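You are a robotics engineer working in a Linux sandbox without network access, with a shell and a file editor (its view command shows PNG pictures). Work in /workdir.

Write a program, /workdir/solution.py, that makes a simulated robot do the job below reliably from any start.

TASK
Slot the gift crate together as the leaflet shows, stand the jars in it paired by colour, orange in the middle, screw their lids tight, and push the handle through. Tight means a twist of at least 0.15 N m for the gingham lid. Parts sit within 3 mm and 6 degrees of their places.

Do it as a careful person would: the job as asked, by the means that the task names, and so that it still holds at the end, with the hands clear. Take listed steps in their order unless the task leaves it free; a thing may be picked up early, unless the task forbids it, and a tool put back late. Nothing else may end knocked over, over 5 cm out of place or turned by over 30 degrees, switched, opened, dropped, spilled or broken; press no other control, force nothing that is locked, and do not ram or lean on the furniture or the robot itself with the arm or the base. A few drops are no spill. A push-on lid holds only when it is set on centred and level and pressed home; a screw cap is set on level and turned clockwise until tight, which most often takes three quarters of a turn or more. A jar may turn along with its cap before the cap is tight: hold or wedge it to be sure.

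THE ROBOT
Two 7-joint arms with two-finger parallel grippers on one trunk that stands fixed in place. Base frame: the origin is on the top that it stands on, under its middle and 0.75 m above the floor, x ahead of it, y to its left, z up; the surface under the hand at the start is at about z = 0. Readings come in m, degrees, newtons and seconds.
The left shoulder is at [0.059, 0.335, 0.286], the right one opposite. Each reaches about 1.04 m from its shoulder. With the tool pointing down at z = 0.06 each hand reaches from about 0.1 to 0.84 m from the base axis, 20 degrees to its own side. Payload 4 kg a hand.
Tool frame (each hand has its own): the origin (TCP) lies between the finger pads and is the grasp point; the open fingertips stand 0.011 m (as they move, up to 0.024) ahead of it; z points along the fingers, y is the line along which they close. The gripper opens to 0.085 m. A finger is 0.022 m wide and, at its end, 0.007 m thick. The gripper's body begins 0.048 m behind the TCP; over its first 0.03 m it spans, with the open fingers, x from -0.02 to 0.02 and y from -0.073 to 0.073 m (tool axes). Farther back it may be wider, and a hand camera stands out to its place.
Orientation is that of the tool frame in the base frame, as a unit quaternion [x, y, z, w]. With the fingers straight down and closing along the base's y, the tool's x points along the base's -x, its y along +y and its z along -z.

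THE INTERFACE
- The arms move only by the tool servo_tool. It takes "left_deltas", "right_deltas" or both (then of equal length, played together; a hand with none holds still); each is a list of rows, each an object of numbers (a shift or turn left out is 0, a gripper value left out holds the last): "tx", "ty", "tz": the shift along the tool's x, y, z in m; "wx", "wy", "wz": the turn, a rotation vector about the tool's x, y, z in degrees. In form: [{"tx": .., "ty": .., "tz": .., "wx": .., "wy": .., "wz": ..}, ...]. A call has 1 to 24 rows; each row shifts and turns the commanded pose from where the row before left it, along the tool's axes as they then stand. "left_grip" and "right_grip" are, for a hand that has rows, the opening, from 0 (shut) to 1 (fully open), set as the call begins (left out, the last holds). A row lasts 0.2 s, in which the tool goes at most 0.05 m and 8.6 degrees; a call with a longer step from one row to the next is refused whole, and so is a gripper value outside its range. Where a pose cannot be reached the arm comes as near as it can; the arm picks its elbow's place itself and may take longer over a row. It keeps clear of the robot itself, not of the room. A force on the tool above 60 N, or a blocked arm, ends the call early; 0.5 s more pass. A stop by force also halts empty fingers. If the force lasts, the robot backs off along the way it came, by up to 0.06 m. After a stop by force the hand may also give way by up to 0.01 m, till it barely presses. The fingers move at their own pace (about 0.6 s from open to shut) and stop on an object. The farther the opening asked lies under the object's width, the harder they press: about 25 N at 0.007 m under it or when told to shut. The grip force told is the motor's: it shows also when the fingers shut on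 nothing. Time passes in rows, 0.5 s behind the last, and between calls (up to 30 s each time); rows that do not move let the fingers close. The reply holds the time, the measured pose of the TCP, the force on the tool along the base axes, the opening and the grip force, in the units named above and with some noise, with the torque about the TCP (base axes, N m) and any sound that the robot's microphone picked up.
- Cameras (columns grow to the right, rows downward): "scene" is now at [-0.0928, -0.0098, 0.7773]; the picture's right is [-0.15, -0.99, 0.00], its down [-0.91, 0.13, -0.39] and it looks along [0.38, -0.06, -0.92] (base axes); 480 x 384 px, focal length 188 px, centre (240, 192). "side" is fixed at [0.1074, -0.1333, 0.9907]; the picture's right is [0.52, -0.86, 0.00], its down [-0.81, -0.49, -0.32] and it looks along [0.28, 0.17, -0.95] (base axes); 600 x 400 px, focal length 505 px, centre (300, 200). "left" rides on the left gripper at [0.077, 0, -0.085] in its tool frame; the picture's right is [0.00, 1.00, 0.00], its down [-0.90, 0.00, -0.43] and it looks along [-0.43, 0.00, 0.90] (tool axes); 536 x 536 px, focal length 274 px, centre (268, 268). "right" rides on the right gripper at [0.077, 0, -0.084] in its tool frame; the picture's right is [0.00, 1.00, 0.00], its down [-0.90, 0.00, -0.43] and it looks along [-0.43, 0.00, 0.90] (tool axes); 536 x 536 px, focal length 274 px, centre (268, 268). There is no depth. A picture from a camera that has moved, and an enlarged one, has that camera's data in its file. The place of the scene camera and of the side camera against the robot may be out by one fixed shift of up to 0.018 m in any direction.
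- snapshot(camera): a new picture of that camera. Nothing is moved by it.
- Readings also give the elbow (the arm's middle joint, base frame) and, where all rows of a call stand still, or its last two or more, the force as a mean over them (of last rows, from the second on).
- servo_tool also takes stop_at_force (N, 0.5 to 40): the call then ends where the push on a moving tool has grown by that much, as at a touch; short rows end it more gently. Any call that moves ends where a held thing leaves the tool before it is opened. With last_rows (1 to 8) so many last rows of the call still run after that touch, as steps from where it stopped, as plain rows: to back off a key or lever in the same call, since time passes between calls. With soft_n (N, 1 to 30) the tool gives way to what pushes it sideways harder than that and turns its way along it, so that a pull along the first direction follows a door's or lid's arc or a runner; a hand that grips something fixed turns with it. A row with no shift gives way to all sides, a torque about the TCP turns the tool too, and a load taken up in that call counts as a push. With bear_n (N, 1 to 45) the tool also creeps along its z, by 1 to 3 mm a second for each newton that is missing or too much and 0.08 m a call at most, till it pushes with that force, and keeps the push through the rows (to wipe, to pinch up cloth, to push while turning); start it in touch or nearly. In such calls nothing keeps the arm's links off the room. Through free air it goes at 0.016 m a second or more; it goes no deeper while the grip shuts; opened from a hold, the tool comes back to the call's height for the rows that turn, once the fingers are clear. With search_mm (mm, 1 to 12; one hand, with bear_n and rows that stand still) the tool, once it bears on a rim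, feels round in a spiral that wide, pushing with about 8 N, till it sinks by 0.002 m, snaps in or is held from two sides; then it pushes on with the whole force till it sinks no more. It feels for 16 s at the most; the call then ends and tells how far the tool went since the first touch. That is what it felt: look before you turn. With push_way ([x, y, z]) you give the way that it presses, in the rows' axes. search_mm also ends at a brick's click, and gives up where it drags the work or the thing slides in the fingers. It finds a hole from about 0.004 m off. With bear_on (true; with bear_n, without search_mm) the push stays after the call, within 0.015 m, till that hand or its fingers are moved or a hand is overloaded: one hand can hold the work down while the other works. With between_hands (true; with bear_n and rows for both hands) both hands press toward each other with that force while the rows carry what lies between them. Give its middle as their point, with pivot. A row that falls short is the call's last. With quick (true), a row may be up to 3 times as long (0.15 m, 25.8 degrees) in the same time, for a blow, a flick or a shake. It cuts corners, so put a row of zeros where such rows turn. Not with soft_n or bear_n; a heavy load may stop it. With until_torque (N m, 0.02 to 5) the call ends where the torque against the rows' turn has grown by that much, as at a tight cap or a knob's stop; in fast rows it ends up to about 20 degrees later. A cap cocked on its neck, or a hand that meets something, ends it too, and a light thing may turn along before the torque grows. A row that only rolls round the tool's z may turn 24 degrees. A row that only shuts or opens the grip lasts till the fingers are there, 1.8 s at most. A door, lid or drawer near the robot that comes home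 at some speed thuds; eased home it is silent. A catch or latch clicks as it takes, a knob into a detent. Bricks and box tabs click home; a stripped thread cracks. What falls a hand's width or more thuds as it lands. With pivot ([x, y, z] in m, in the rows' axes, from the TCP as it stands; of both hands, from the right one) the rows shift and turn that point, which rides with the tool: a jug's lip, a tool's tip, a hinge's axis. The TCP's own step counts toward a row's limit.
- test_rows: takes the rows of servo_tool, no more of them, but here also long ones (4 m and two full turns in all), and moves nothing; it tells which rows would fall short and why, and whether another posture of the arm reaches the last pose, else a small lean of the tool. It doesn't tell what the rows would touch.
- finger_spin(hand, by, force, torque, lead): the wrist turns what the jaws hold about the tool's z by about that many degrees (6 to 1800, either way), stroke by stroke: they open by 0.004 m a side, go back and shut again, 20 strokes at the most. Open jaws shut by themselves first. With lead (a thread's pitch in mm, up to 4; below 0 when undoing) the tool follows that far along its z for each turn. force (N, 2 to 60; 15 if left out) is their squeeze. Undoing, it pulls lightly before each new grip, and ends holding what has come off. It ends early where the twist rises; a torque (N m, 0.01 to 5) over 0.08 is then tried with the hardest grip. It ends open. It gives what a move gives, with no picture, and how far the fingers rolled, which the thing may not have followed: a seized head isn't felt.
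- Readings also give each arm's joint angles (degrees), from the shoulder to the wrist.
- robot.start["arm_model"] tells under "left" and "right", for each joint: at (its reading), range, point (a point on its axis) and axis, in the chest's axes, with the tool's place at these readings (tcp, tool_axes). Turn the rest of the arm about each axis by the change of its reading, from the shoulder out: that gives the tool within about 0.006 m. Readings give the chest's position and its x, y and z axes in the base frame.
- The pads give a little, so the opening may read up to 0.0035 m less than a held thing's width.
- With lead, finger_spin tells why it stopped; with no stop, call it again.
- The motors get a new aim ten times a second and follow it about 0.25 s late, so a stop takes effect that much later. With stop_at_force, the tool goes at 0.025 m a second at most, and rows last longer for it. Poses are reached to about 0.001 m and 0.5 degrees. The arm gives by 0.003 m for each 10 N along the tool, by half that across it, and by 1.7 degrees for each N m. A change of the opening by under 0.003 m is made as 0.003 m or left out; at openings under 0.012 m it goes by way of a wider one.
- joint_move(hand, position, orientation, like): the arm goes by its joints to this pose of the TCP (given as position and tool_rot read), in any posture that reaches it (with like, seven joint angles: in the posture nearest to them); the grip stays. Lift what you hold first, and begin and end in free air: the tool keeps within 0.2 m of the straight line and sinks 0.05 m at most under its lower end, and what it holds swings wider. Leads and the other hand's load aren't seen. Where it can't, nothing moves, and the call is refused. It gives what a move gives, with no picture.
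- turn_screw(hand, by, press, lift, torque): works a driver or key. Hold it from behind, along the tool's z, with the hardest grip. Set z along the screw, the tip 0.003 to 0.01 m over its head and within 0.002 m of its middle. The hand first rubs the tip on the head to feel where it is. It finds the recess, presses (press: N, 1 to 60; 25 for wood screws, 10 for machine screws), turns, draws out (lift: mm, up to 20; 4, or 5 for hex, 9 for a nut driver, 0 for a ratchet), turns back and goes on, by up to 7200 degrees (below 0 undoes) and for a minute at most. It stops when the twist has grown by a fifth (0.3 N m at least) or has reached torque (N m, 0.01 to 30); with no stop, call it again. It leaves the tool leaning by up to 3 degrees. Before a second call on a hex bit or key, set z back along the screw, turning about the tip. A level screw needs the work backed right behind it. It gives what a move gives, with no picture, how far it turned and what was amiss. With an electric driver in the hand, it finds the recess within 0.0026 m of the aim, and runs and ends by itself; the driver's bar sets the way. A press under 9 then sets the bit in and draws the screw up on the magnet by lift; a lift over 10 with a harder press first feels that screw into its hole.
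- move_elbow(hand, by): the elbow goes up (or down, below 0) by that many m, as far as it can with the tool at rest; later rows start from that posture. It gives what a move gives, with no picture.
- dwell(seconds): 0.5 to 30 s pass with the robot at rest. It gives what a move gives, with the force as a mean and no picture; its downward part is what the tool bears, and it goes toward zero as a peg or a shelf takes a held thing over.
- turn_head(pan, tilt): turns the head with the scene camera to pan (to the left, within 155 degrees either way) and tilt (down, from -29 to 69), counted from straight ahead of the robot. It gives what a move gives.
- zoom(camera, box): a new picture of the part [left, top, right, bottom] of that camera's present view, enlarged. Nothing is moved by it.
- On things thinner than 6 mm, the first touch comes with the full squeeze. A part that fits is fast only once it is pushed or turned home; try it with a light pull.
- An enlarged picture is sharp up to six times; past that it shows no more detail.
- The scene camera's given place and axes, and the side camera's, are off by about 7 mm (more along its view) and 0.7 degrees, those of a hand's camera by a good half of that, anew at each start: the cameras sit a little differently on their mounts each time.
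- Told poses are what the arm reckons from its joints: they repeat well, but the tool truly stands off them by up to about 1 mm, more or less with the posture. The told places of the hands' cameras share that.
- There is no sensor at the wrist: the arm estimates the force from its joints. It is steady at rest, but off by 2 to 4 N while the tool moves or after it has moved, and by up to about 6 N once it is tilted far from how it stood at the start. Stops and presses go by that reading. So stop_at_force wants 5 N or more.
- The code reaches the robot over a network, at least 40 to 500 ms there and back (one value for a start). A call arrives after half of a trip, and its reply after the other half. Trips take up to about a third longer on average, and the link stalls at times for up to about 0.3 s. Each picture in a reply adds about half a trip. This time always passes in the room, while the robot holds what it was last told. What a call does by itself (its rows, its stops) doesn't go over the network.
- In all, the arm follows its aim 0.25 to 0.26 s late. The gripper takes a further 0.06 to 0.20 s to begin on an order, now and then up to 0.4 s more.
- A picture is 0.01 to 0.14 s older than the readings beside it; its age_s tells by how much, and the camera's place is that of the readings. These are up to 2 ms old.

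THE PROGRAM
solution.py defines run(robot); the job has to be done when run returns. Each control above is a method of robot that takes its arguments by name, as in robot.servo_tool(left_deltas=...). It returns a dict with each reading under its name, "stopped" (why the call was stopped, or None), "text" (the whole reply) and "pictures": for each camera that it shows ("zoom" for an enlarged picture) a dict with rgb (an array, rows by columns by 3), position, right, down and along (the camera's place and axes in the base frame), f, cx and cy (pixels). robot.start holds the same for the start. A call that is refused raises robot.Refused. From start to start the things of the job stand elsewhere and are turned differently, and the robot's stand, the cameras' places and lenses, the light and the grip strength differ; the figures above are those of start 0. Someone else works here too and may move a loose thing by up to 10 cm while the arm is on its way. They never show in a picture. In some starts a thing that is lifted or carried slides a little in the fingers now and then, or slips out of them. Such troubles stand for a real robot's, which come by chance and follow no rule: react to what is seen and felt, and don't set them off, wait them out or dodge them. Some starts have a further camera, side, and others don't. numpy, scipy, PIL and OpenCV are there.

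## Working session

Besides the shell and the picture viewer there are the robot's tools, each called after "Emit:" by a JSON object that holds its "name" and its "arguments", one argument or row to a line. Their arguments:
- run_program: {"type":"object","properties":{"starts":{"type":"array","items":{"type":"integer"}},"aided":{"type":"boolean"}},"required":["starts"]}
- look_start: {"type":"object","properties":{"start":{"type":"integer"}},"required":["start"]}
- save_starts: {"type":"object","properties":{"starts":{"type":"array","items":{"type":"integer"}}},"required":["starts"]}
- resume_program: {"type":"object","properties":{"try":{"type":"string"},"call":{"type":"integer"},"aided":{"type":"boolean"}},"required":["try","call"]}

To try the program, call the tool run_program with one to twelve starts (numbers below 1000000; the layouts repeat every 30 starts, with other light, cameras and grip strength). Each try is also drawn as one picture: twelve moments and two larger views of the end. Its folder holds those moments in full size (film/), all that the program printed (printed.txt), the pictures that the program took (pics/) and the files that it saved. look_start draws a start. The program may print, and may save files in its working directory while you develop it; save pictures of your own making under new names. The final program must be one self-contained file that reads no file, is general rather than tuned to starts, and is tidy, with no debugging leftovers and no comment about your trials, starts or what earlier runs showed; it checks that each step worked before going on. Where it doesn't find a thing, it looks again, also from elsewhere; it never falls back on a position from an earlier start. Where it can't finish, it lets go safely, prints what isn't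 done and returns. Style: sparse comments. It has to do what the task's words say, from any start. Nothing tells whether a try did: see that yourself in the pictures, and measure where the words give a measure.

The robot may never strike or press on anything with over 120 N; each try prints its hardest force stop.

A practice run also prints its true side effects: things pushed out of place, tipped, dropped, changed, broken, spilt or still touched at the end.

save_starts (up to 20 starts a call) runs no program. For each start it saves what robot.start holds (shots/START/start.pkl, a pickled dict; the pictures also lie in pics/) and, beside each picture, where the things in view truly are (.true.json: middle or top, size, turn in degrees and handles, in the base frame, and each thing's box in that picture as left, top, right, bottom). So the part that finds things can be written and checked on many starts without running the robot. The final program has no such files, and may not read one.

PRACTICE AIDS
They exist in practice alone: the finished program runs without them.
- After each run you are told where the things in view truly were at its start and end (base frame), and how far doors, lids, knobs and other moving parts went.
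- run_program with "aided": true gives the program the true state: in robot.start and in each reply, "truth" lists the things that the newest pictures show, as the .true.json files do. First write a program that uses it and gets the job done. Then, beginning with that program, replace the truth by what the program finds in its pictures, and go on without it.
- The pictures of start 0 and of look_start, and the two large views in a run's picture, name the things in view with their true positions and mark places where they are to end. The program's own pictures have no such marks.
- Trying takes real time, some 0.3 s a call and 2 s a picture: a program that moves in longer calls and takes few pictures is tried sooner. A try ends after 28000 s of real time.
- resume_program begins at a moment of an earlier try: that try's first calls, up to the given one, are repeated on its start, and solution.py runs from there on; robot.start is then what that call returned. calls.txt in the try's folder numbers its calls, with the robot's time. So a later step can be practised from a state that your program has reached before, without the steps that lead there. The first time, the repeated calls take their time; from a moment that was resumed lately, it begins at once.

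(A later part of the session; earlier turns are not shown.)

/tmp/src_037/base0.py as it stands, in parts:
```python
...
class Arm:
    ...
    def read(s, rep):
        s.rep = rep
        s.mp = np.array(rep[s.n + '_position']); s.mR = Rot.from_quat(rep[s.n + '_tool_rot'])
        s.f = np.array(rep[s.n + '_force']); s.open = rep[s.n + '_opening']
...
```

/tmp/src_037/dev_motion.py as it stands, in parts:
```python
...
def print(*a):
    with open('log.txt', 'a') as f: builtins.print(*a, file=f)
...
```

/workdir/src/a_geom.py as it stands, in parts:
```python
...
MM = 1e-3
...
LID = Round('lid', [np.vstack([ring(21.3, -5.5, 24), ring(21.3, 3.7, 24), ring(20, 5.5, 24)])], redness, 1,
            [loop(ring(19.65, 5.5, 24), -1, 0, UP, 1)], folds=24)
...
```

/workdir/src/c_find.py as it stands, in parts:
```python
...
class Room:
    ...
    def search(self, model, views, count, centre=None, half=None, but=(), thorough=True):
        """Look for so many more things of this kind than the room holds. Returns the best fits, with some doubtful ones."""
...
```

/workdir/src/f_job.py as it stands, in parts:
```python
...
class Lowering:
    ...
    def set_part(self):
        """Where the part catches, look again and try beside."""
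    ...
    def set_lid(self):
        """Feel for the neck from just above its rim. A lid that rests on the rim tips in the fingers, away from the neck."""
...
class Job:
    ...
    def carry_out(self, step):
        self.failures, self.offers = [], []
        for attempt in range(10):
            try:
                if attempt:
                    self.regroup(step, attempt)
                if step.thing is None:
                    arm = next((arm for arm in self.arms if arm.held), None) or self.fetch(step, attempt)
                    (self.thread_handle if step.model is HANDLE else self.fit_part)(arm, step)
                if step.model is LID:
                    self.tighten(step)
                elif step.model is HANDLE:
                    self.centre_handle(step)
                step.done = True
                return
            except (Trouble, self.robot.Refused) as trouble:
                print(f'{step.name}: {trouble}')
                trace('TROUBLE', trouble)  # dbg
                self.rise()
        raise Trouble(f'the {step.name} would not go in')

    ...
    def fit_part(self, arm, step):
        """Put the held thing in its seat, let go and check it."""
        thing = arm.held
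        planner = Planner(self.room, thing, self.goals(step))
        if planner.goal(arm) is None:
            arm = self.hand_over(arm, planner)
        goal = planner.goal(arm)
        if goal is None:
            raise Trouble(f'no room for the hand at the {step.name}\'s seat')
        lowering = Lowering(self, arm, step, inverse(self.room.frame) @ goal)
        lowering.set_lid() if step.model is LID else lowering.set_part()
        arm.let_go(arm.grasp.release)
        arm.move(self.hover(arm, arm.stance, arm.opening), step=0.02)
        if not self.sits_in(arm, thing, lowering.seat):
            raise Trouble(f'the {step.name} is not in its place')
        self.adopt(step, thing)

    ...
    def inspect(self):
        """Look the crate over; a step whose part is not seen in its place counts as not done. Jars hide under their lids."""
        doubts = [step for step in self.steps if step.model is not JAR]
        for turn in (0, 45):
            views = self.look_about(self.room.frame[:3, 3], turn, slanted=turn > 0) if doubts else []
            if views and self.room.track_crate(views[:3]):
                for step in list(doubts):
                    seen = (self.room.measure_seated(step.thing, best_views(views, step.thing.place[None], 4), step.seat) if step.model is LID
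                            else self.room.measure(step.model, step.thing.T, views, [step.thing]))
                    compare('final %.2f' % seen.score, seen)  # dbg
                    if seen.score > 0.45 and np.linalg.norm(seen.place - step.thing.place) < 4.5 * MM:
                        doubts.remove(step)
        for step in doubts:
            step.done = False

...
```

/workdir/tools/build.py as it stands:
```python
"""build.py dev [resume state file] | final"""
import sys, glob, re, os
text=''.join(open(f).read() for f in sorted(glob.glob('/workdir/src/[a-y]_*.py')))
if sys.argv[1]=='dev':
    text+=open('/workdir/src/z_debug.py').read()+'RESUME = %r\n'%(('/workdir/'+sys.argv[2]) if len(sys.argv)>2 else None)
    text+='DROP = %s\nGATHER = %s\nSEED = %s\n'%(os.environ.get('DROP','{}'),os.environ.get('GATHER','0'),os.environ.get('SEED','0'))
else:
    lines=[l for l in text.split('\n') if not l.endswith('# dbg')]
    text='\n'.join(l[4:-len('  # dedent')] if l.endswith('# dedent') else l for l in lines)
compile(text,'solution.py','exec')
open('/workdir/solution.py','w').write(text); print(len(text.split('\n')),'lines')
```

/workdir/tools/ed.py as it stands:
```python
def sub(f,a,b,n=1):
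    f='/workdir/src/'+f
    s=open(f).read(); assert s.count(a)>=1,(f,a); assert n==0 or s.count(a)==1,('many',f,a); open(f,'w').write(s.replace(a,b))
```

```bash
cd /workdir && for s in 132 136 138 139 140; do echo == $s; grep -B9 -A7 "was not gripped" runs/039_start$s/log.txt | cut -c1-170; done; sed -n '/def track(/,/def fit_crate/p' src/c_find.py
```

```text
== 132
715 1181 jar skew 1.2 (1.648 1.234) 1.088
715 1181 skewed jar [312.8   0.3  47.1] y1.32 tilt 0.2
715 1181 === step 17 grape lid real 1618
715 1181 plan direct lid 43.23 right [   0.3615   -0.1689    0.0375 -119.9858   -0.        0.    ] 0.056
718 1192 seen lid [ 361.1 -169.3   14.5] y-0.09 tilt 0.0
718 1192 plan direct lid 3.234 right [   0.3611   -0.1693    0.0375 -120.0864    0.        0.    ] 0.056
721 1198 seen lid [ 361.2 -169.3   14.5] y-0.01 tilt 0.0
721 1198 plan direct lid 3.234 right [   0.3612   -0.1693    0.0375 -120.0094    0.        0.    ] 0.056
725 1208 grip lid 0 0.042
727 1210 TROUBLE the lid was not gripped
732 1217 crate 0.807 [340.2   0.6   0.6] y0.14
732 1217 plan direct lid 21 right [  0.1681  -0.1939   0.0278 -90.1344 -18.       0.0422] 0.056
735 1222 seen lid [ 167.5 -190.     5.5] y-75.14 tilt 0.0
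735 1222 plan direct lid 21 right [  0.1675  -0.1935   0.0278 -90.1446 -17.9999   0.0454] 0.056
738 1229 seen lid [ 167.4 -190.1    5.5] y-75.19 tilt 0.0
738 1229 plan direct lid 21 right [  0.1674  -0.1936   0.0278 -90.186  -17.9999   0.0584] 0.056
742 1236 grip lid 0.041 0.042
== 136
336 711 placed 0.81 jar [369.4  55.5  47. ] y-0.25 tilt 0.0
336 711 === step 8 cherry jar real 751
336 711 plan direct jar 6.181 right [   0.5124   -0.1698    0.0748 -194.2994   -0.        0.    ] 0.05
339 716 seen jar [ 511.9 -169.7   35. ] y0.52 tilt 0.0
339 716 plan direct jar 6.181 right [   0.5119   -0.1697    0.0748 -194.4799    0.       -0.    ] 0.05
342 721 seen jar [ 512.  -169.5   35. ] y0.91 tilt 0.0
342 721 plan direct jar 6.181 right [   0.512    -0.1695    0.0748 -194.0928    0.       -0.    ] 0.05
345 728   .. stopped in row 13 (right hand): the force on the tool changed by as much as was asked; the commanded  
346 729   .. stopped in row 2 (right hand): the force on the tool changed by as much as was asked; the commanded   
347 731 TROUBLE the jar was not gripped
352 739 crate 0.8478 [339.3   0.8   0.5] y-0.26
352 739 plan direct jar 7.875 left [  0.512   -0.1695   0.0748 165.9072   0.      -0.    ] 0.05
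356 751 seen jar [ 513.2 -139.2   35. ] y-4.39 tilt 0.0
356 751 plan direct jar 7.42 left [  0.5132  -0.1392   0.0748 160.6097   0.      -0.    ] 0.05
359 757 seen jar [ 513.  -138.9   35. ] y-2.87 tilt 0.0
359 757 plan direct jar 7.415 left [  0.513   -0.1389   0.0748 162.1306   0.       0.    ] 0.05
363 766 grip jar 0.0355 0.036
== 138
394 698 crate 0.8566 [341.1  -1.4   0.6] y-0.38
394 698 placed 0.74 jar [312.8 -57.1  47. ] y-0.77 tilt 0.0
394 698 === step 13 cherry lid real 722
394 698 plan direct lid 45.65 right [   0.3598   -0.3308    0.0375 -195.333     0.        0.    ] 0.056
397 709 seen lid [ 361.  -331.1   14.5] y-0.40 tilt 0.0
397 709 plan direct lid 7.87 right [   0.361    -0.3311    0.0375 -195.4015   -0.       -0.    ] 0.056
400 715 seen lid [ 360.5 -330.9   14.5] y-0.17 tilt 0.0
400 715 plan direct lid 7.87 right [   0.3605   -0.3309    0.0375 -195.1733    0.        0.    ] 0.056
404 724 grip lid 0 0.042
406 727 TROUBLE the lid was not gripped
411 735 crate 0.8706 [341.2  -2.    0.8] y-0.36
411 735 plan direct lid 23.02 right [ 0.259  -0.151   0.0374 13.3318 -2.0753  8.7575] 0.056
414 746 seen lid [ 266.4 -148.2   14.5] y-136.47 tilt 0.0
414 746 plan direct lid 9.854 right [  0.2664  -0.1482   0.0375 -91.4673   0.       0.    ] 0.056
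417 753 seen lid [ 266.6 -148.7   14.5] y-136.70 tilt 0.0
417 753 plan direct lid 7.854 right [  0.2666  -0.1487   0.0375 -91.6987  -0.       0.    ] 0.056
421 763 grip lid 0.0408 0.042
== 139
325 621 crate 0.8156 [340.2  -1.2   1. ] y0.07
325 621 placed 0.72 jar [311.7  55.1  47. ] y89.59 tilt 0.0
325 621 === step 9 apricot jar real 640
325 621 plan direct jar 1.848 right [  0.4372  -0.3318   0.0748 -90.0698   0.      -0.    ] 0.05
328 626 seen jar [ 436.9 -331.5   35. ] y-0.04 tilt 0.0
328 626 plan direct jar 1.848 right [  0.4369  -0.3315   0.0748 -90.0419   0.       0.    ] 0.05
331 630 seen jar [ 436.9 -331.    35. ] y-0.26 tilt 0.0
331 630 plan direct jar 1.848 right [  0.4369  -0.331    0.0748 -90.2563   0.       0.    ] 0.05
335 638 grip jar 0 0.036
337 641 TROUBLE the jar was not gripped
342 648 crate 0.8144 [339.9  -1.6   1.1] y0.09
342 648 plan direct jar 1.848 right [  0.6116  -0.3164   0.0658 -67.221    0.      -0.    ] 0.05
345 655 seen jar [ 610.9 -317.    26. ] y20.65 tilt 0.0
345 655 plan direct jar 1.848 right [  0.6109  -0.317    0.0658 -69.355    0.      -0.    ] 0.05
348 660 seen jar [ 610.8 -317.    26. ] y20.68 tilt 0.0
348 660 plan direct jar 1.848 right [  0.6108  -0.317    0.0658 -69.3211   0.      -0.    ] 0.05
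352 667 grip jar 0.0359 0.036
== 140
327 558 crate 0.8733 [340.8  -0.9   0.7] y0.02
327 558 placed 0.81 jar [368.8  -0.3  47. ] y-0.47 tilt 0.0
327 558 === step 10 apricot jar real 612
327 558 plan direct jar 2.508 right [  0.4375  -0.3309   0.0748 -89.82     0.       0.    ] 0.05
330 562 seen jar [ 437.5 -330.9   35. ] y-0.37 tilt 0.0
330 562 plan direct jar 2.508 right [  0.4375  -0.3309   0.0748 -90.3704  -0.       0.    ] 0.05
333 566 seen jar [ 437.4 -330.9   35. ] y-0.28 tilt 0.0
333 566 plan direct jar 2.508 right [  0.4374  -0.3309   0.0748 -90.2784   0.       0.    ] 0.05
337 572 grip jar 0 0.036
339 575 TROUBLE the jar was not gripped
344 582 crate 0.8858 [340.7  -1.2   0.9] y0.06
344 582 plan direct jar 5.508 right [   0.4374   -0.3309    0.0748 -270.2784    0.        0.    ] 0.05
347 587 seen jar [ 487.3 -262.2   35. ] y16.66 tilt 0.0
347 587 plan direct jar 4.508 right [  0.4873  -0.2622   0.0748 -73.343    0.      -0.    ] 0.05
350 594 seen jar [ 487.2 -261.9   35. ] y16.43 tilt 0.0
350 594 plan direct jar 2.508 right [  0.4872  -0.2619   0.0748 -73.5674   0.      -0.    ] 0.05
354 600 grip jar 0.036 0.036
    def track(self, thing, views):
        """Measure a loose thing again, or find it nearby if it was moved. Forgets a thing that isn't found."""
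        seen = self.measure(thing.model, thing.T, views, [thing], 0.72)
        if seen.score < SURE or seen.jam != thing.jam:
            found = self.search(thing.model, views[-1:], 2, thing.place[:2], 0.16, [thing])
            seen = next((other for other in found if other.score > SURE and other.jam == thing.jam), None)
        if seen:
            thing.T, thing.score = seen.T, seen.score
        else:
            self.things.remove(thing)
        return seen is not None

    def fit_crate(self, views):
```

```bash
cd /workdir && cp -r src /tmp/src_039 && cat > tools/e1.py <<'EOF'
from ed import sub
sub('f_job.py', """                    if seen.score > 0.45 and np.linalg.norm(seen.place - step.thing.place) < 4.5 * MM:
""", """                    miss = seen.place - (self.room.frame @ step.seat)[:3, 3]
                    if seen.score > 0.45 and np.linalg.norm(miss[:2]) < 4.5 * MM and -6 * MM < miss[2] < 3 * MM:
""")
sub('f_job.py', """        lowering.set_lid() if step.model is LID else lowering.set_part()
""", """        if step.model is LID:
            lowering.set_lid()
        else:
            lowering.set_part()
""")
EOF
cd tools && python3 e1.py && cd .. && python3 tools/build.py dev && grep -h "final" runs/039_*/log.txt runs/037_*/log.txt | awk '{print $5}' | sort | uniq -c; python3 - <<'EOF'
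import glob,re,numpy as np
for f in sorted(glob.glob('/workdir/runs/03[79]_*/log.txt')):
    L=open(f).read().split('\n')
    out=[]
    for l in L:
        m=re.search(r'final ([\d.]+) (.*?) \[(.*?)\]',l)
        if m: out.append((m.group(2),float(m.group(1)),np.array(m.group(3).split(),float)))
    if not out: continue
    h=[o for o in out if o[0]=='handle']; e=[o[2] for o in out if o[0]=='end']
    print(f[14:26],len(out),'min score %.2f'%min(o[1] for o in out),'handle',h[0][2],'end z',[x[2] for x in e],'lid z %.1f..%.1f'%(min(o[2][2] for o in out if o[0]=='lid'),max(o[2][2] for o in out if o[0]=='lid')))
EOF
```

```text
2651 lines
     46 end
     21 handle
    129 lid
     21 long
     42 short
     42 side
037_start120 14 min score 0.59 handle [339.5  -1.  120.7] end z [np.float64(73.5), np.float64(72.0)] lid z 70.5..71.0
037_start121 14 min score 0.60 handle [342.1  -1.5 121.4] end z [np.float64(72.0), np.float64(72.0)] lid z 71.5..72.2
037_start122 14 min score 0.53 handle [340.7  -0.4 121.5] end z [np.float64(72.0), np.float64(72.0)] lid z 71.1..72.5
037_start124 14 min score 0.49 handle [ 3.408e+02 -3.000e-01  1.202e+02] end z [np.float64(72.0), np.float64(72.0)] lid z 69.7..70.4
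037_start126 14 min score 0.52 handle [341.   -1.5 120.8] end z [np.float64(72.0), np.float64(72.0)] lid z 70.7..71.5
037_start127 14 min score 0.48 handle [3.397e+02 3.000e-01 1.200e+02] end z [np.float64(72.0), np.float64(72.0)] lid z 69.4..69.8
037_start128 15 min score 0.49 handle [341.7  -0.6 120.1] end z [np.float64(72.0), np.float64(72.0)] lid z 70.1..70.8
037_start129 16 min score 0.24 handle [339.5   0.9 120.7] end z [np.float64(72.0), np.float64(73.2), np.float64(72.6)] lid z 70.1..70.8
037_start131 15 min score 0.41 handle [ 3.412e+02 -3.000e-01  1.214e+02] end z [np.float64(72.0), np.float64(74.0), np.float64(74.3)] lid z 70.1..70.4
039_start130 14 min score 0.48 handle [3.399e+02 2.000e-01 1.199e+02] end z [np.float64(72.0), np.float64(72.0)] lid z 69.8..70.2
039_start132 15 min score 0.65 handle [3.402e+02 1.000e-01 1.198e+02] end z [np.float64(72.0), np.float64(72.0)] lid z 69.8..70.2
039_start134 14 min score 0.60 handle [238.4  -0.5 119.9] end z [np.float64(72.0), np.float64(72.0)] lid z 69.7..70.0
039_start135 14 min score 0.54 handle [3.404e+02 1.000e-01 1.205e+02] end z [np.float64(73.0), np.float64(72.0)] lid z 70.2..70.8
039_start136 14 min score 0.48 handle [ 3.387e+02 -1.000e-01  1.206e+02] end z [np.float64(72.0), np.float64(72.0)] lid z 70.5..70.8
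039_start137 15 min score 0.37 handle [340.4  -0.4 120.7] end z [np.float64(72.0), np.float64(72.0), np.float64(73.7)] lid z 71.6..72.0
039_start138 14 min score 0.54 handle [340.6  -1.2 121. ] end z [np.float64(73.5), np.float64(72.0)] lid z 70.8..71.4
039_start139 14 min score 0.53 handle [338.9  -0.7 120.2] end z [np.float64(72.7), np.float64(72.0)] lid z 69.5..69.8
039_start140 14 min score 0.56 handle [339.4  -0.9 120.4] end z [np.float64(72.0), np.float64(72.0)] lid z 70.4..70.7
039_start141 14 min score 0.50 handle [341.6  -1.1 120.8] end z [np.float64(72.0), np.float64(72.0)] lid z 70.9..71.3
039_start142 15 min score 0.45 handle [339.4   0.8 120.2] end z [np.float64(72.0), np.float64(72.0), np.float64(72.9)] lid z 69.6..70.0
039_start143 14 min score 0.64 handle [ 3.411e+02 -3.000e-01  1.202e+02] end z [np.float64(73.3), np.float64(72.0)] lid z 70.3..70.5
```

Emit:
{"name": "run_program", "arguments": {
  "starts": [144,145,146,147,148,149,153,155,163,162,150,151]
}}

```text
start 144: the program ran to its end; ended at 1673 s after 1018 calls; force stops 0; side effects: none; picture: runs/040_start144/film.png
truly, at the start (base frame, m): crate end middle [0.348, 0.22, 0.072], turned -90.0 degrees; crate side middle [0.515, 0.27, 0.028], turned -90.0 degrees; short divider middle [0.455, 0.07, 0.024], turned -90.0 degrees; crate end middle [0.292, 0.22, 0.072], turned -90.0 degrees; crate side middle [0.463, 0.27, 0.028], turned -90.0 degrees; short divider middle [0.455, -0.07, 0.024], turned -90.0 degrees; long divider middle [0.408, 0.27, 0.024], turned -90.0 degrees; little cherry jam jar middle [0.513, -0.17, 0.035], turned -90.0 degrees; little cherry jam jar middle [0.437, -0.25, 0.035], turned -90.0 degrees; little apricot jam jar middle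 [0.536, -0.236, 0.035], turned 170.0 degrees; little apricot jam jar middle [0.437, -0.33, 0.035], turned -90.0 degrees; little grape jam jar middle [0.513, -0.33, 0.035], turned -90.0 degrees; little grape jam jar middle [0.437, -0.17, 0.035], turned -90.0 degrees; crate handle middle [0.515, 0.0, 0.023], turned 0.0 degrees; gingham lid middle [0.361, -0.17, 0.015], turned -90.0 degrees; gingham lid middle [0.199, -0.11, 0.006], turned -66.0 degrees
truly, at the end (base frame, m): crate end middle [0.34, -0.084, 0.073], turned 0.0 degrees; crate side middle [0.284, -0.001, 0.04], turned -90.0 degrees; short divider middle [0.341, -0.028, 0.036], turned -1.0 degrees; crate end middle [0.34, 0.084, 0.073], turned -180.0 degrees; crate side middle [0.396, 0.0, 0.04], turned -90.0 degrees; short divider middle [0.341, 0.028, 0.036], turned -180.0 degrees; long divider middle [0.341, 0.0, 0.036], turned 91.0 degrees; little cherry jam jar middle [0.312, 0.056, 0.047], turned -89.0 degrees; little cherry jam jar middle [0.369, 0.056, 0.047], turned -90.0 degrees; little apricot jam jar middle [0.369, 0.001, 0.047], turned -87.0 degrees; little apricot jam jar middle [0.312, 0.001, 0.047], turned 179.0 degrees; little grape jam jar middle [0.311, -0.056, 0.047], turned -89.0 degrees; little grape jam jar middle [0.369, -0.056, 0.047], turned -178.0 degrees; crate handle middle [0.34, 0.0, 0.12], turned 0.0 degrees; gingham lid middle [0.312, 0.056, 0.071], turned 44.0 degrees; gingham lid middle [0.369, 0.001, 0.071], turned 169.0 degrees
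grape jar: the jar was not gripped
apricot lid: the right arm was stopped: out of reach
apricot lid: the right arm was stopped: out of reach
grape lid: the lid was set down for a new grip
The crate is packed.

start 145: the program ran to its end; ended at 1559 s after 965 calls; force stops 0; side effects: none; picture: runs/040_start145/film.png
truly, at the start (base frame, m): crate end middle [0.348, 0.22, 0.072], turned -90.0 degrees; crate side middle [0.515, 0.27, 0.028], turned -90.0 degrees; short divider middle [0.485, 0.064, 0.024], turned -94.0 degrees; crate end middle [0.292, 0.22, 0.072], turned -90.0 degrees; crate side middle [0.463, 0.27, 0.028], turned -90.0 degrees; short divider middle [0.541, -0.088, 0.024], turned 88.0 degrees; long divider middle [0.408, 0.27, 0.024], turned -90.0 degrees; little cherry jam jar middle [0.508, -0.185, 0.035], turned -131.0 degrees; little cherry jam jar middle [0.437, -0.25, 0.035], turned -90.0 degrees; little apricot jam jar middle [0.505, -0.265, 0.035], turned -7.0 degrees; little apricot jam jar middle [0.437, -0.33, 0.035], turned -90.0 degrees; little grape jam jar middle [0.513, -0.33, 0.035], turned -90.0 degrees; little grape jam jar middle [0.437, -0.17, 0.035], turned -90.0 degrees; crate handle middle [0.515, 0.0, 0.023], turned 0.0 degrees; gingham lid middle [0.361, -0.17, 0.015], turned -90.0 degrees; gingham lid middle [0.292, -0.148, 0.015], turned -127.0 degrees
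truly, at the end (base frame, m): crate end middle [0.343, 0.084, 0.073], turned 178.0 degrees; crate side middle [0.284, 0.002, 0.04], turned -92.0 degrees; short divider middle [0.34, -0.028, 0.036], turned 177.0 degrees; crate end middle [0.337, -0.082, 0.073], turned -2.0 degrees; crate side middle [0.397, -0.002, 0.04], turned -92.0 degrees; short divider middle [0.34, 0.028, 0.036], turned -2.0 degrees; long divider middle [0.34, 0.0, 0.036], turned -90.0 degrees; little cherry jam jar middle [0.313, 0.056, 0.047], turned -91.0 degrees; little cherry jam jar middle [0.371, 0.055, 0.047], turned -90.0 degrees; little apricot jam jar middle [0.368, 0.0, 0.047], turned -179.0 degrees; little apricot jam jar middle [0.312, 0.003, 0.047], turned -4.0 degrees; little grape jam jar middle [0.367, -0.057, 0.047], turned -1.0 degrees; little grape jam jar middle [0.311, -0.055, 0.047], turned -94.0 degrees; crate handle middle [0.341, -0.001, 0.12], turned -57.0 degrees; gingham lid middle [0.368, 0.0, 0.071], turned 77.0 degrees; gingham lid middle [0.313, 0.056, 0.071], turned 42.0 degrees
The crate is packed.

start 146: the program ran to its end; ended at 1699 s after 1069 calls; force stops 0; side effects: none; picture: runs/040_start146/film.png
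truly, at the start (base frame, m): crate end middle [0.348, 0.22, 0.072], turned -90.0 degrees; crate side middle [0.515, 0.27, 0.028], turned -90.0 degrees; short divider middle [0.185, 0.124, 0.015], turned -48.0 degrees; crate end middle [0.292, 0.22, 0.072], turned -90.0 degrees; crate side middle [0.463, 0.27, 0.028], turned -90.0 degrees; short divider middle [0.465, -0.059, 0.025], turned -102.0 degrees; long divider middle [0.408, 0.27, 0.024], turned -90.0 degrees; little cherry jam jar middle [0.513, -0.17, 0.035], turned -90.0 degrees; little cherry jam jar middle [0.437, -0.25, 0.035], turned -90.0 degrees; little apricot jam jar middle [0.515, -0.238, 0.035], turned -134.0 degrees; little apricot jam jar middle [0.437, -0.33, 0.035], turned -90.0 degrees; little grape jam jar middle [0.548, -0.329, 0.035], turned 147.0 degrees; little grape jam jar middle [0.437, -0.17, 0.035], turned -90.0 degrees; crate handle middle [0.515, 0.0, 0.023], turned 0.0 degrees; gingham lid middle [0.361, -0.142, 0.015], turned -23.0 degrees; gingham lid middle [0.278, -0.152, 0.015], turned 135.0 degrees
truly, at the end (base frame, m): crate end middle [0.339, -0.084, 0.073], turned 0.0 degrees; crate side middle [0.396, 0.0, 0.04], turned -91.0 degrees; short divider middle [0.34, -0.028, 0.036], turned -3.0 degrees; crate end middle [0.34, 0.084, 0.073], turned 180.0 degrees; crate side middle [0.284, 0.0, 0.04], turned -91.0 degrees; short divider middle [0.339, 0.028, 0.036], turned 0.0 degrees; long divider middle [0.34, 0.0, 0.036], turned -89.0 degrees; little cherry jam jar middle [0.311, 0.056, 0.047], turned 1.0 degrees; little cherry jam jar middle [0.37, 0.056, 0.047], turned -89.0 degrees; little apricot jam jar middle [0.368, 0.001, 0.047], turned -87.0 degrees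; little apricot jam jar middle [0.312, 0.001, 0.047], turned -93.0 degrees; little grape jam jar middle [0.368, -0.056, 0.047], turned 180.0 degrees; little grape jam jar middle [0.311, -0.056, 0.047], turned -89.0 degrees; crate handle middle [0.339, 0.0, 0.12], turned 0.0 degrees; gingham lid middle [0.311, -0.056, 0.071], turned -180.0 degrees; gingham lid middle [0.368, 0.001, 0.071], turned -42.0 degrees
apricot lid: the lid catches
The crate is packed.

start 147: the program ran to its end; ended at 2000 s after 1065 calls; force stops 0; side effects: none; picture: runs/040_start147/film.png
truly, at the start (base frame, m): crate end middle [0.348, 0.22, 0.072], turned -90.0 degrees; crate side middle [0.515, 0.27, 0.028], turned -90.0 degrees; short divider middle [0.215, 0.156, 0.02], turned -33.0 degrees; crate end middle [0.292, 0.22, 0.072], turned -90.0 degrees; crate side middle [0.463, 0.27, 0.028], turned -90.0 degrees; short divider middle [0.564, -0.093, 0.015], turned -86.0 degrees; long divider middle [0.408, 0.27, 0.024], turned -90.0 degrees; little cherry jam jar middle [0.513, -0.17, 0.035], turned -90.0 degrees; little cherry jam jar middle [0.437, -0.25, 0.035], turned -90.0 degrees; little apricot jam jar middle [0.532, -0.248, 0.035], turned -13.0 degrees; little apricot jam jar middle [0.437, -0.33, 0.035], turned -90.0 degrees; little grape jam jar middle [0.513, -0.33, 0.035], turned -90.0 degrees; little grape jam jar middle [0.437, -0.17, 0.035], turned -90.0 degrees; crate handle middle [0.515, 0.0, 0.023], turned 0.0 degrees; gingham lid middle [0.361, -0.17, 0.015], turned -90.0 degrees; gingham lid middle [0.178, -0.156, 0.006], turned 111.0 degrees
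truly, at the end (base frame, m): crate end middle [0.339, -0.084, 0.073], turned -180.0 degrees; crate side middle [0.283, -0.001, 0.04], turned -90.0 degrees; short divider middle [0.34, 0.029, 0.036], turned 2.0 degrees; crate end middle [0.34, 0.084, 0.073], turned -179.0 degrees; crate side middle [0.396, 0.0, 0.04], turned -90.0 degrees; short divider middle [0.34, -0.027, 0.036], turned 179.0 degrees; long divider middle [0.34, 0.0, 0.036], turned 91.0 degrees; little cherry jam jar middle [0.311, 0.056, 0.047], turned 0.0 degrees; little cherry jam jar middle [0.369, 0.056, 0.047], turned -89.0 degrees; little apricot jam jar middle [0.368, 0.003, 0.047], turned 95.0 degrees; little apricot jam jar middle [0.311, 0.001, 0.047], turned -1.0 degrees; little grape jam jar middle [0.369, -0.056, 0.047], turned 1.0 degrees; little grape jam jar middle [0.31, -0.057, 0.047], turned -90.0 degrees; crate handle middle [0.339, -0.001, 0.12], turned -1.0 degrees; gingham lid middle [0.368, 0.003, 0.071], turned -129.0 degrees; gingham lid middle [0.31, -0.057, 0.071], turned -105.0 degrees
end: the left arm was stopped: stopped in row 3 (left hand): the held thing left the tool; the commanded pose is now the measured one
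cherry lid: the right arm was stopped: stopped in row 3 (right hand): the held thing left the tool; the commanded pose is now the measured one
apricot lid: the right arm was stopped: stopped in row 13 (right hand): the held thing left the tool; the commanded pose is now the measured one
The crate is packed.

start 148: the program ran to its end; ended at 2119 s after 1080 calls; force stops 0; side effects: none; picture: runs/040_start148/film.png
truly, at the start (base frame, m): crate end middle [0.348, 0.22, 0.072], turned -90.0 degrees; crate side middle [0.515, 0.27, 0.028], turned -90.0 degrees; short divider middle [0.182, 0.069, 0.015], turned -143.0 degrees; crate end middle [0.292, 0.22, 0.072], turned -90.0 degrees; crate side middle [0.463, 0.27, 0.028], turned -90.0 degrees; short divider middle [0.455, -0.07, 0.024], turned -90.0 degrees; long divider middle [0.408, 0.27, 0.024], turned -90.0 degrees; little cherry jam jar middle [0.541, -0.173, 0.035], turned 80.0 degrees; little cherry jam jar middle [0.437, -0.25, 0.035], turned -90.0 degrees; little apricot jam jar middle [0.513, -0.25, 0.035], turned -90.0 degrees; little apricot jam jar middle [0.437, -0.33, 0.035], turned -90.0 degrees; little grape jam jar middle [0.513, -0.33, 0.035], turned -90.0 degrees; little grape jam jar middle [0.464, -0.183, 0.035], turned 9.0 degrees; crate handle middle [0.515, 0.0, 0.023], turned 0.0 degrees; gingham lid middle [0.361, -0.17, 0.015], turned -90.0 degrees; gingham lid middle [0.259, -0.155, 0.015], turned 70.0 degrees
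truly, at the end (base frame, m): crate end middle [0.342, 0.083, 0.073], turned 180.0 degrees; crate side middle [0.284, -0.001, 0.04], turned -91.0 degrees; short divider middle [0.34, 0.026, 0.036], turned 180.0 degrees; crate end middle [0.34, -0.085, 0.073], turned 0.0 degrees; crate side middle [0.397, -0.002, 0.04], turned -91.0 degrees; short divider middle [0.34, -0.03, 0.036], turned 179.0 degrees; long divider middle [0.34, -0.002, 0.036], turned -90.0 degrees; little cherry jam jar middle [0.312, 0.054, 0.047], turned 180.0 degrees; little cherry jam jar middle [0.37, 0.053, 0.047], turned -90.0 degrees; little apricot jam jar middle [0.37, 0.0, 0.047], turned -90.0 degrees; little apricot jam jar middle [0.313, 0.0, 0.047], turned -90.0 degrees; little grape jam jar middle [0.369, -0.057, 0.047], turned 0.0 degrees; little grape jam jar middle [0.31, -0.055, 0.047], turned -1.0 degrees; crate handle middle [0.341, -0.001, 0.12], turned -1.0 degrees; gingham lid middle [0.312, 0.054, 0.071], turned 45.0 degrees; gingham lid middle [0.313, 0.0, 0.071], turned 74.0 degrees
grape lid: the lid was set down for a new grip
The crate is packed.

start 149: the program ran to its end; ended at 1607 s after 978 calls; force stops 0; side effects: none; picture: runs/040_start149/film.png
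truly, at the start (base frame, m): crate end middle [0.348, 0.22, 0.072], turned -90.0 degrees; crate side middle [0.515, 0.27, 0.028], turned -90.0 degrees; short divider middle [0.455, 0.07, 0.024], turned -90.0 degrees; crate end middle [0.292, 0.22, 0.072], turned -90.0 degrees; crate side middle [0.463, 0.27, 0.028], turned -90.0 degrees; short divider middle [0.436, -0.051, 0.024], turned 87.0 degrees; long divider middle [0.372, 0.223, 0.024], turned 89.0 degrees; little cherry jam jar middle [0.496, -0.184, 0.035], turned -5.0 degrees; little cherry jam jar middle [0.437, -0.25, 0.035], turned -90.0 degrees; little apricot jam jar middle [0.529, -0.267, 0.035], turned -90.0 degrees; little apricot jam jar middle [0.437, -0.33, 0.035], turned -90.0 degrees; little grape jam jar middle [0.545, -0.331, 0.035], turned -59.0 degrees; little grape jam jar middle [0.437, -0.17, 0.035], turned -90.0 degrees; crate handle middle [0.515, 0.0, 0.023], turned 0.0 degrees; gingham lid middle [0.361, -0.17, 0.015], turned -90.0 degrees; gingham lid middle [0.195, -0.092, 0.006], turned 77.0 degrees
truly, at the end (base frame, m): crate end middle [0.343, 0.084, 0.073], turned 179.0 degrees; crate side middle [0.285, 0.002, 0.04], turned -91.0 degrees; short divider middle [0.342, 0.029, 0.036], turned 178.0 degrees; crate end middle [0.34, -0.082, 0.073], turned -1.0 degrees; crate side middle [0.397, -0.001, 0.04], turned -91.0 degrees; short divider middle [0.342, -0.027, 0.036], turned -3.0 degrees; long divider middle [0.342, 0.001, 0.036], turned 90.0 degrees; little cherry jam jar middle [0.313, 0.057, 0.047], turned -91.0 degrees; little cherry jam jar middle [0.371, 0.055, 0.047], turned -90.0 degrees; little apricot jam jar middle [0.369, 0.001, 0.047], turned -89.0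 degrees; little apricot jam jar middle [0.313, 0.002, 0.047], turned -3.0 degrees; little grape jam jar middle [0.369, -0.057, 0.047], turned -1.0 degrees; little grape jam jar middle [0.313, -0.055, 0.047], turned -90.0 degrees; crate handle middle [0.341, -0.001, 0.12], turned -56.0 degrees; gingham lid middle [0.369, 0.001, 0.071], turned 17.0 degrees; gingham lid middle [0.313, 0.057, 0.071], turned 119.0 degrees
apricot jar: the right arm was stopped: stopped in row 3 (right hand): the held thing left the tool; the commanded pose is now the measured one
The crate is packed.

start 153: the program ran to its end; ended at 1772 s after 945 calls; force stops 0; side effects: none; picture: runs/040_start153/film.png
truly, at the start (base frame, m): crate end middle [0.348, 0.22, 0.072], turned -90.0 degrees; crate side middle [0.515, 0.27, 0.028], turned -90.0 degrees; short divider middle [0.227, 0.051, 0.015], turned -72.0 degrees; crate end middle [0.292, 0.22, 0.072], turned -90.0 degrees; crate side middle [0.463, 0.27, 0.028], turned -90.0 degrees; short divider middle [0.455, -0.07, 0.024], turned -90.0 degrees; long divider middle [0.408, 0.27, 0.024], turned -90.0 degrees; little cherry jam jar middle [0.522, -0.184, 0.035], turned 3.0 degrees; little cherry jam jar middle [0.437, -0.25, 0.035], turned -90.0 degrees; little apricot jam jar middle [0.507, -0.259, 0.035], turned 92.0 degrees; little apricot jam jar middle [0.437, -0.33, 0.035], turned -90.0 degrees; little grape jam jar middle [0.513, -0.33, 0.035], turned -90.0 degrees; little grape jam jar middle [0.437, -0.17, 0.035], turned -90.0 degrees; crate handle middle [0.515, 0.0, 0.023], turned 0.0 degrees; gingham lid middle [0.361, -0.17, 0.015], turned -90.0 degrees; gingham lid middle [0.207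, -0.107, 0.006], turned 61.0 degrees
truly, at the end (base frame, m): crate end middle [0.339, -0.084, 0.073], turned 180.0 degrees; crate side middle [0.283, -0.001, 0.04], turned -91.0 degrees; short divider middle [0.34, 0.028, 0.036], turned 178.0 degrees; crate end middle [0.34, 0.083, 0.073], turned 180.0 degrees; crate side middle [0.396, -0.001, 0.04], turned -91.0 degrees; short divider middle [0.34, -0.028, 0.036], turned -2.0 degrees; long divider middle [0.34, 0.0, 0.036], turned -90.0 degrees; little cherry jam jar middle [0.312, 0.056, 0.047], turned 0.0 degrees; little cherry jam jar middle [0.37, 0.055, 0.047], turned -91.0 degrees; little apricot jam jar middle [0.312, 0.002, 0.047], turned 88.0 degrees; little apricot jam jar middle [0.367, 0.0, 0.047], turned 1.0 degrees; little grape jam jar middle [0.368, -0.057, 0.047], turned 1.0 degrees; little grape jam jar middle [0.312, -0.056, 0.047], turned -92.0 degrees; crate handle middle [0.34, 0.0, 0.12], turned 0.0 degrees; gingham lid middle [0.368, -0.057, 0.071], turned 168.0 degrees; gingham lid middle [0.37, 0.055, 0.071], turned -151.0 degrees
apricot jar: the jar was not gripped
The crate is packed.

start 155: the program ran to its end; ended at 1915 s after 1101 calls; force stops 0; side effects: none; picture: runs/040_start155/film.png
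truly, at the start (base frame, m): crate end middle [0.348, 0.22, 0.072], turned -90.0 degrees; crate side middle [0.515, 0.27, 0.028], turned -90.0 degrees; short divider middle [0.417, 0.121, 0.024], turned 177.0 degrees; crate end middle [0.292, 0.22, 0.072], turned -90.0 degrees; crate side middle [0.463, 0.27, 0.028], turned -90.0 degrees; short divider middle [0.455, -0.07, 0.024], turned -90.0 degrees; long divider middle [0.408, 0.27, 0.024], turned -90.0 degrees; little cherry jam jar middle [0.514, -0.189, 0.035], turned 79.0 degrees; little cherry jam jar middle [0.437, -0.25, 0.035], turned -90.0 degrees; little apricot jam jar middle [0.513, -0.25, 0.035], turned -90.0 degrees; little apricot jam jar middle [0.437, -0.33, 0.035], turned -90.0 degrees; little grape jam jar middle [0.513, -0.33, 0.035], turned -90.0 degrees; little grape jam jar middle [0.437, -0.17, 0.035], turned -90.0 degrees; crate handle middle [0.515, 0.0, 0.023], turned 0.0 degrees; gingham lid middle [0.361, -0.17, 0.015], turned -90.0 degrees; gingham lid middle [0.276, -0.142, 0.015], turned -72.0 degrees
truly, at the end (base frame, m): crate end middle [0.341, -0.084, 0.073], turned 0.0 degrees; crate side middle [0.285, -0.001, 0.04], turned -90.0 degrees; short divider middle [0.341, 0.028, 0.036], turned -180.0 degrees; crate end middle [0.342, 0.084, 0.073], turned -180.0 degrees; crate side middle [0.397, 0.0, 0.04], turned -90.0 degrees; short divider middle [0.342, -0.028, 0.036], turned -1.0 degrees; long divider middle [0.341, 0.0, 0.036], turned 91.0 degrees; little cherry jam jar middle [0.312, 0.057, 0.047], turned 90.0 degrees; little cherry jam jar middle [0.37, 0.057, 0.047], turned -89.0 degrees; little apricot jam jar middle [0.314, 0.002, 0.047], turned -180.0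 degrees; little apricot jam jar middle [0.37, 0.002, 0.047], turned -87.0 degrees; little grape jam jar middle [0.371, -0.056, 0.047], turned 0.0 degrees; little grape jam jar middle [0.314, -0.056, 0.047], turned -90.0 degrees; crate handle middle [0.341, 0.0, 0.12], turned -1.0 degrees; gingham lid middle [0.37, 0.002, 0.071], turned -11.0 degrees; gingham lid middle [0.37, 0.057, 0.071], turned 105.0 degrees
apricot jar: the apricot jar is not where it was
apricot jar: the jar was not gripped
apricot jar: the jar was not gripped
apricot lid: the lid was set down for a new grip
The crate is packed.

start 163: the program ran to its end; ended at 2524 s after 1218 calls; force stops 0; side effects: none; picture: runs/040_start163/film.png
truly, at the start (base frame, m): crate end middle [0.348, 0.22, 0.072], turned -90.0 degrees; crate side middle [0.515, 0.27, 0.028], turned -90.0 degrees; short divider middle [0.489, 0.098, 0.013], turned 74.0 degrees; crate end middle [0.292, 0.22, 0.072], turned -90.0 degrees; crate side middle [0.463, 0.27, 0.028], turned -90.0 degrees; short divider middle [0.566, -0.028, 0.004], turned -89.0 degrees; long divider middle [0.408, 0.27, 0.024], turned -90.0 degrees; little cherry jam jar middle [0.531, -0.182, 0.035], turned 145.0 degrees; little cherry jam jar middle [0.437, -0.25, 0.035], turned -90.0 degrees; little apricot jam jar middle [0.513, -0.25, 0.035], turned -90.0 degrees; little apricot jam jar middle [0.437, -0.33, 0.035], turned -90.0 degrees; little grape jam jar middle [0.616, -0.339, 0.026], turned -100.0 degrees; little grape jam jar middle [0.437, -0.17, 0.035], turned -90.0 degrees; crate handle middle [0.515, 0.0, 0.023], turned 0.0 degrees; gingham lid middle [0.361, -0.17, 0.015], turned -90.0 degrees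; gingham lid middle [0.244, -0.169, 0.013], turned 164.0 degrees
truly, at the end (base frame, m): crate end middle [0.341, 0.084, 0.073], turned 180.0 degrees; crate side middle [0.285, 0.001, 0.04], turned -90.0 degrees; short divider middle [0.341, -0.027, 0.036], turned -2.0 degrees; crate end middle [0.34, -0.081, 0.073], turned 0.0 degrees; crate side middle [0.397, 0.0, 0.04], turned -90.0 degrees; short divider middle [0.34, 0.029, 0.036], turned 180.0 degrees; long divider middle [0.34, 0.001, 0.036], turned -89.0 degrees; little cherry jam jar middle [0.311, 0.056, 0.047], turned 90.0 degrees; little cherry jam jar middle [0.37, 0.056, 0.047], turned 90.0 degrees; little apricot jam jar middle [0.368, 0.002, 0.047], turned -88.0 degrees; little apricot jam jar middle [0.314, 0.002, 0.047], turned -91.0 degrees; little grape jam jar middle [0.369, -0.056, 0.047], turned 1.0 degrees; little grape jam jar middle [0.311, -0.054, 0.047], turned -88.0 degrees; crate handle middle [0.341, 0.0, 0.12], turned -55.0 degrees; gingham lid middle [0.368, 0.002, 0.071], turned 33.0 degrees; gingham lid middle [0.311, -0.054, 0.071], turned -103.0 degrees
short divider: the right arm was stopped: stopped in row 4 (right hand): the held thing left the tool; the commanded pose is now the measured one
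short divider: the short divider was set down for a new grip
short divider: the short divider was not gripped
cherry jar: the right arm was stopped: stopped in row 1 (right hand): the held thing left the tool; the commanded pose is now the measured one
grape lid: the lid catches
grape lid: the lid catches
The crate is packed.

start 162: the program ran to its end; ended at 2018 s after 1012 calls; force stops 0; side effects: none; picture: runs/040_start162/film.png
truly, at the start (base frame, m): crate end middle [0.348, 0.22, 0.072], turned -90.0 degrees; crate side middle [0.515, 0.27, 0.028], turned -90.0 degrees; short divider middle [0.455, 0.07, 0.024], turned -90.0 degrees; crate end middle [0.292, 0.22, 0.072], turned -90.0 degrees; crate side middle [0.463, 0.27, 0.028], turned -90.0 degrees; short divider middle [0.568, -0.074, 0.004], turned -92.0 degrees; long divider middle [0.408, 0.27, 0.024], turned -90.0 degrees; little cherry jam jar middle [0.513, -0.17, 0.035], turned -90.0 degrees; little cherry jam jar middle [0.427, -0.261, 0.035], turned 131.0 degrees; little apricot jam jar middle [0.505, -0.234, 0.035], turned -91.0 degrees; little apricot jam jar middle [0.437, -0.33, 0.035], turned -90.0 degrees; little grape jam jar middle [0.513, -0.33, 0.035], turned -90.0 degrees; little grape jam jar middle [0.439, -0.184, 0.035], turned 95.0 degrees; crate handle middle [0.515, 0.0, 0.023], turned 0.0 degrees; gingham lid middle [0.361, -0.17, 0.015], turned -90.0 degrees; gingham lid middle [0.18, -0.108, 0.006], turned 108.0 degrees
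truly, at the end (base frame, m): crate end middle [0.34, -0.084, 0.073], turned 180.0 degrees; crate side middle [0.284, 0.0, 0.04], turned -90.0 degrees; short divider middle [0.341, -0.027, 0.036], turned -3.0 degrees; crate end middle [0.341, 0.084, 0.073], turned 180.0 degrees; crate side middle [0.396, 0.0, 0.04], turned -90.0 degrees; short divider middle [0.339, 0.029, 0.036], turned 180.0 degrees; long divider middle [0.34, 0.001, 0.036], turned -88.0 degrees; little cherry jam jar middle [0.311, 0.057, 0.047], turned -90.0 degrees; little cherry jam jar middle [0.369, 0.057, 0.047], turned 91.0 degrees; little apricot jam jar middle [0.369, 0.002, 0.047], turned -178.0 degrees; little apricot jam jar middle [0.312, 0.002, 0.047], turned -1.0 degrees; little grape jam jar middle [0.369, -0.056, 0.047], turned 2.0 degrees; little grape jam jar middle [0.311, -0.056, 0.047], turned -177.0 degrees; crate handle middle [0.341, 0.0, 0.12], turned 0.0 degrees; gingham lid middle [0.369, 0.002, 0.071], turned -72.0 degrees; gingham lid middle [0.369, -0.056, 0.071], turned -72.0 degrees
end: the left arm was stopped: stopped in row 9 (left hand): the held thing left the tool; the commanded pose is now the measured one
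The crate is packed.

start 150: the program ran to its end; ended at 1727 s after 1011 calls; force stops 0; side effects: none; picture: runs/040_start150/film.png
truly, at the start (base frame, m): crate end middle [0.348, 0.22, 0.072], turned -90.0 degrees; crate side middle [0.515, 0.27, 0.028], turned -90.0 degrees; short divider middle [0.21, 0.05, 0.015], turned -120.0 degrees; crate end middle [0.292, 0.22, 0.072], turned -90.0 degrees; crate side middle [0.463, 0.27, 0.028], turned -90.0 degrees; short divider middle [0.568, -0.056, 0.004], turned -87.0 degrees; long divider middle [0.224, 0.283, 0.009], turned -76.0 degrees; little cherry jam jar middle [0.513, -0.17, 0.035], turned -90.0 degrees; little cherry jam jar middle [0.437, -0.25, 0.035], turned -90.0 degrees; little apricot jam jar middle [0.513, -0.25, 0.035], turned -90.0 degrees; little apricot jam jar middle [0.437, -0.33, 0.035], turned -90.0 degrees; little grape jam jar middle [0.513, -0.33, 0.035], turned -90.0 degrees; little grape jam jar middle [0.437, -0.17, 0.035], turned -90.0 degrees; crate handle middle [0.515, 0.0, 0.023], turned 0.0 degrees; gingham lid middle [0.361, -0.17, 0.015], turned -90.0 degrees; gingham lid middle [0.194, -0.117, 0.006], turned -24.0 degrees
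truly, at the end (base frame, m): crate end middle [0.336, -0.085, 0.073], turned 178.0 degrees; crate side middle [0.282, 0.0, 0.04], turned -92.0 degrees; short divider middle [0.338, -0.03, 0.036], turned -3.0 degrees; crate end middle [0.341, 0.082, 0.073], turned 178.0 degrees; crate side middle [0.394, -0.004, 0.04], turned -92.0 degrees; short divider middle [0.339, 0.026, 0.036], turned -1.0 degrees; long divider middle [0.338, -0.002, 0.036], turned -91.0 degrees; little cherry jam jar middle [0.311, 0.055, 0.047], turned -91.0 degrees; little cherry jam jar middle [0.369, 0.053, 0.047], turned -91.0 degrees; little apricot jam jar middle [0.366, 0.0, 0.047], turned -91.0 degrees; little apricot jam jar middle [0.31, 0.001, 0.047], turned 179.0 degrees; little grape jam jar middle [0.365, -0.059, 0.047], turned 0.0 degrees; little grape jam jar middle [0.308, -0.056, 0.047], turned -92.0 degrees; crate handle middle [0.339, -0.001, 0.12], turned -1.0 degrees; gingham lid middle [0.31, 0.001, 0.071], turned 179.0 degrees; gingham lid middle [0.366, 0.0, 0.071], turned -104.0 degrees
cherry jar: the jar was not gripped
The crate is packed.

start 151: the program ran to its end; ended at 1546 s after 916 calls; force stops 0; side effects: none; picture: runs/040_start151/film.png
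truly, at the start (base frame, m): crate end middle [0.348, 0.22, 0.072], turned -90.0 degrees; crate side middle [0.515, 0.27, 0.028], turned -90.0 degrees; short divider middle [0.455, 0.07, 0.024], turned -90.0 degrees; crate end middle [0.292, 0.22, 0.072], turned -90.0 degrees; crate side middle [0.463, 0.27, 0.028], turned -90.0 degrees; short divider middle [0.455, -0.07, 0.024], turned -90.0 degrees; long divider middle [0.408, 0.27, 0.024], turned -90.0 degrees; little cherry jam jar middle [0.513, -0.17, 0.035], turned -90.0 degrees; little cherry jam jar middle [0.437, -0.25, 0.035], turned -90.0 degrees; little apricot jam jar middle [0.513, -0.25, 0.035], turned -90.0 degrees; little apricot jam jar middle [0.437, -0.33, 0.035], turned -90.0 degrees; little grape jam jar middle [0.57, -0.338, 0.031], turned -118.0 degrees; little grape jam jar middle [0.437, -0.17, 0.035], turned -90.0 degrees; crate handle middle [0.515, 0.0, 0.023], turned 0.0 degrees; gingham lid middle [0.361, -0.17, 0.015], turned -90.0 degrees; gingham lid middle [0.185, -0.085, 0.006], turned -119.0 degrees
truly, at the end (base frame, m): crate end middle [0.339, -0.084, 0.073], turned -180.0 degrees; crate side middle [0.284, -0.001, 0.04], turned -91.0 degrees; short divider middle [0.341, 0.028, 0.036], turned -180.0 degrees; crate end middle [0.341, 0.084, 0.073], turned -180.0 degrees; crate side middle [0.396, -0.001, 0.04], turned -90.0 degrees; short divider middle [0.341, -0.028, 0.036], turned -2.0 degrees; long divider middle [0.341, 0.0, 0.036], turned -90.0 degrees; little cherry jam jar middle [0.312, 0.056, 0.047], turned -90.0 degrees; little cherry jam jar middle [0.37, 0.056, 0.047], turned -89.0 degrees; little apricot jam jar middle [0.368, 0.002, 0.047], turned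 -88.0 degrees; little apricot jam jar middle [0.314, 0.001, 0.047], turned -92.0 degrees; little grape jam jar middle [0.311, -0.056, 0.047], turned 0.0 degrees; little grape jam jar middle [0.369, -0.057, 0.047], turned -179.0 degrees; crate handle middle [0.34, -0.002, 0.12], turned -1.0 degrees; gingham lid middle [0.314, 0.001, 0.071], turned -167.0 degrees; gingham lid middle [0.369, -0.057, 0.071], turned 60.0 degrees
The crate is packed.
```

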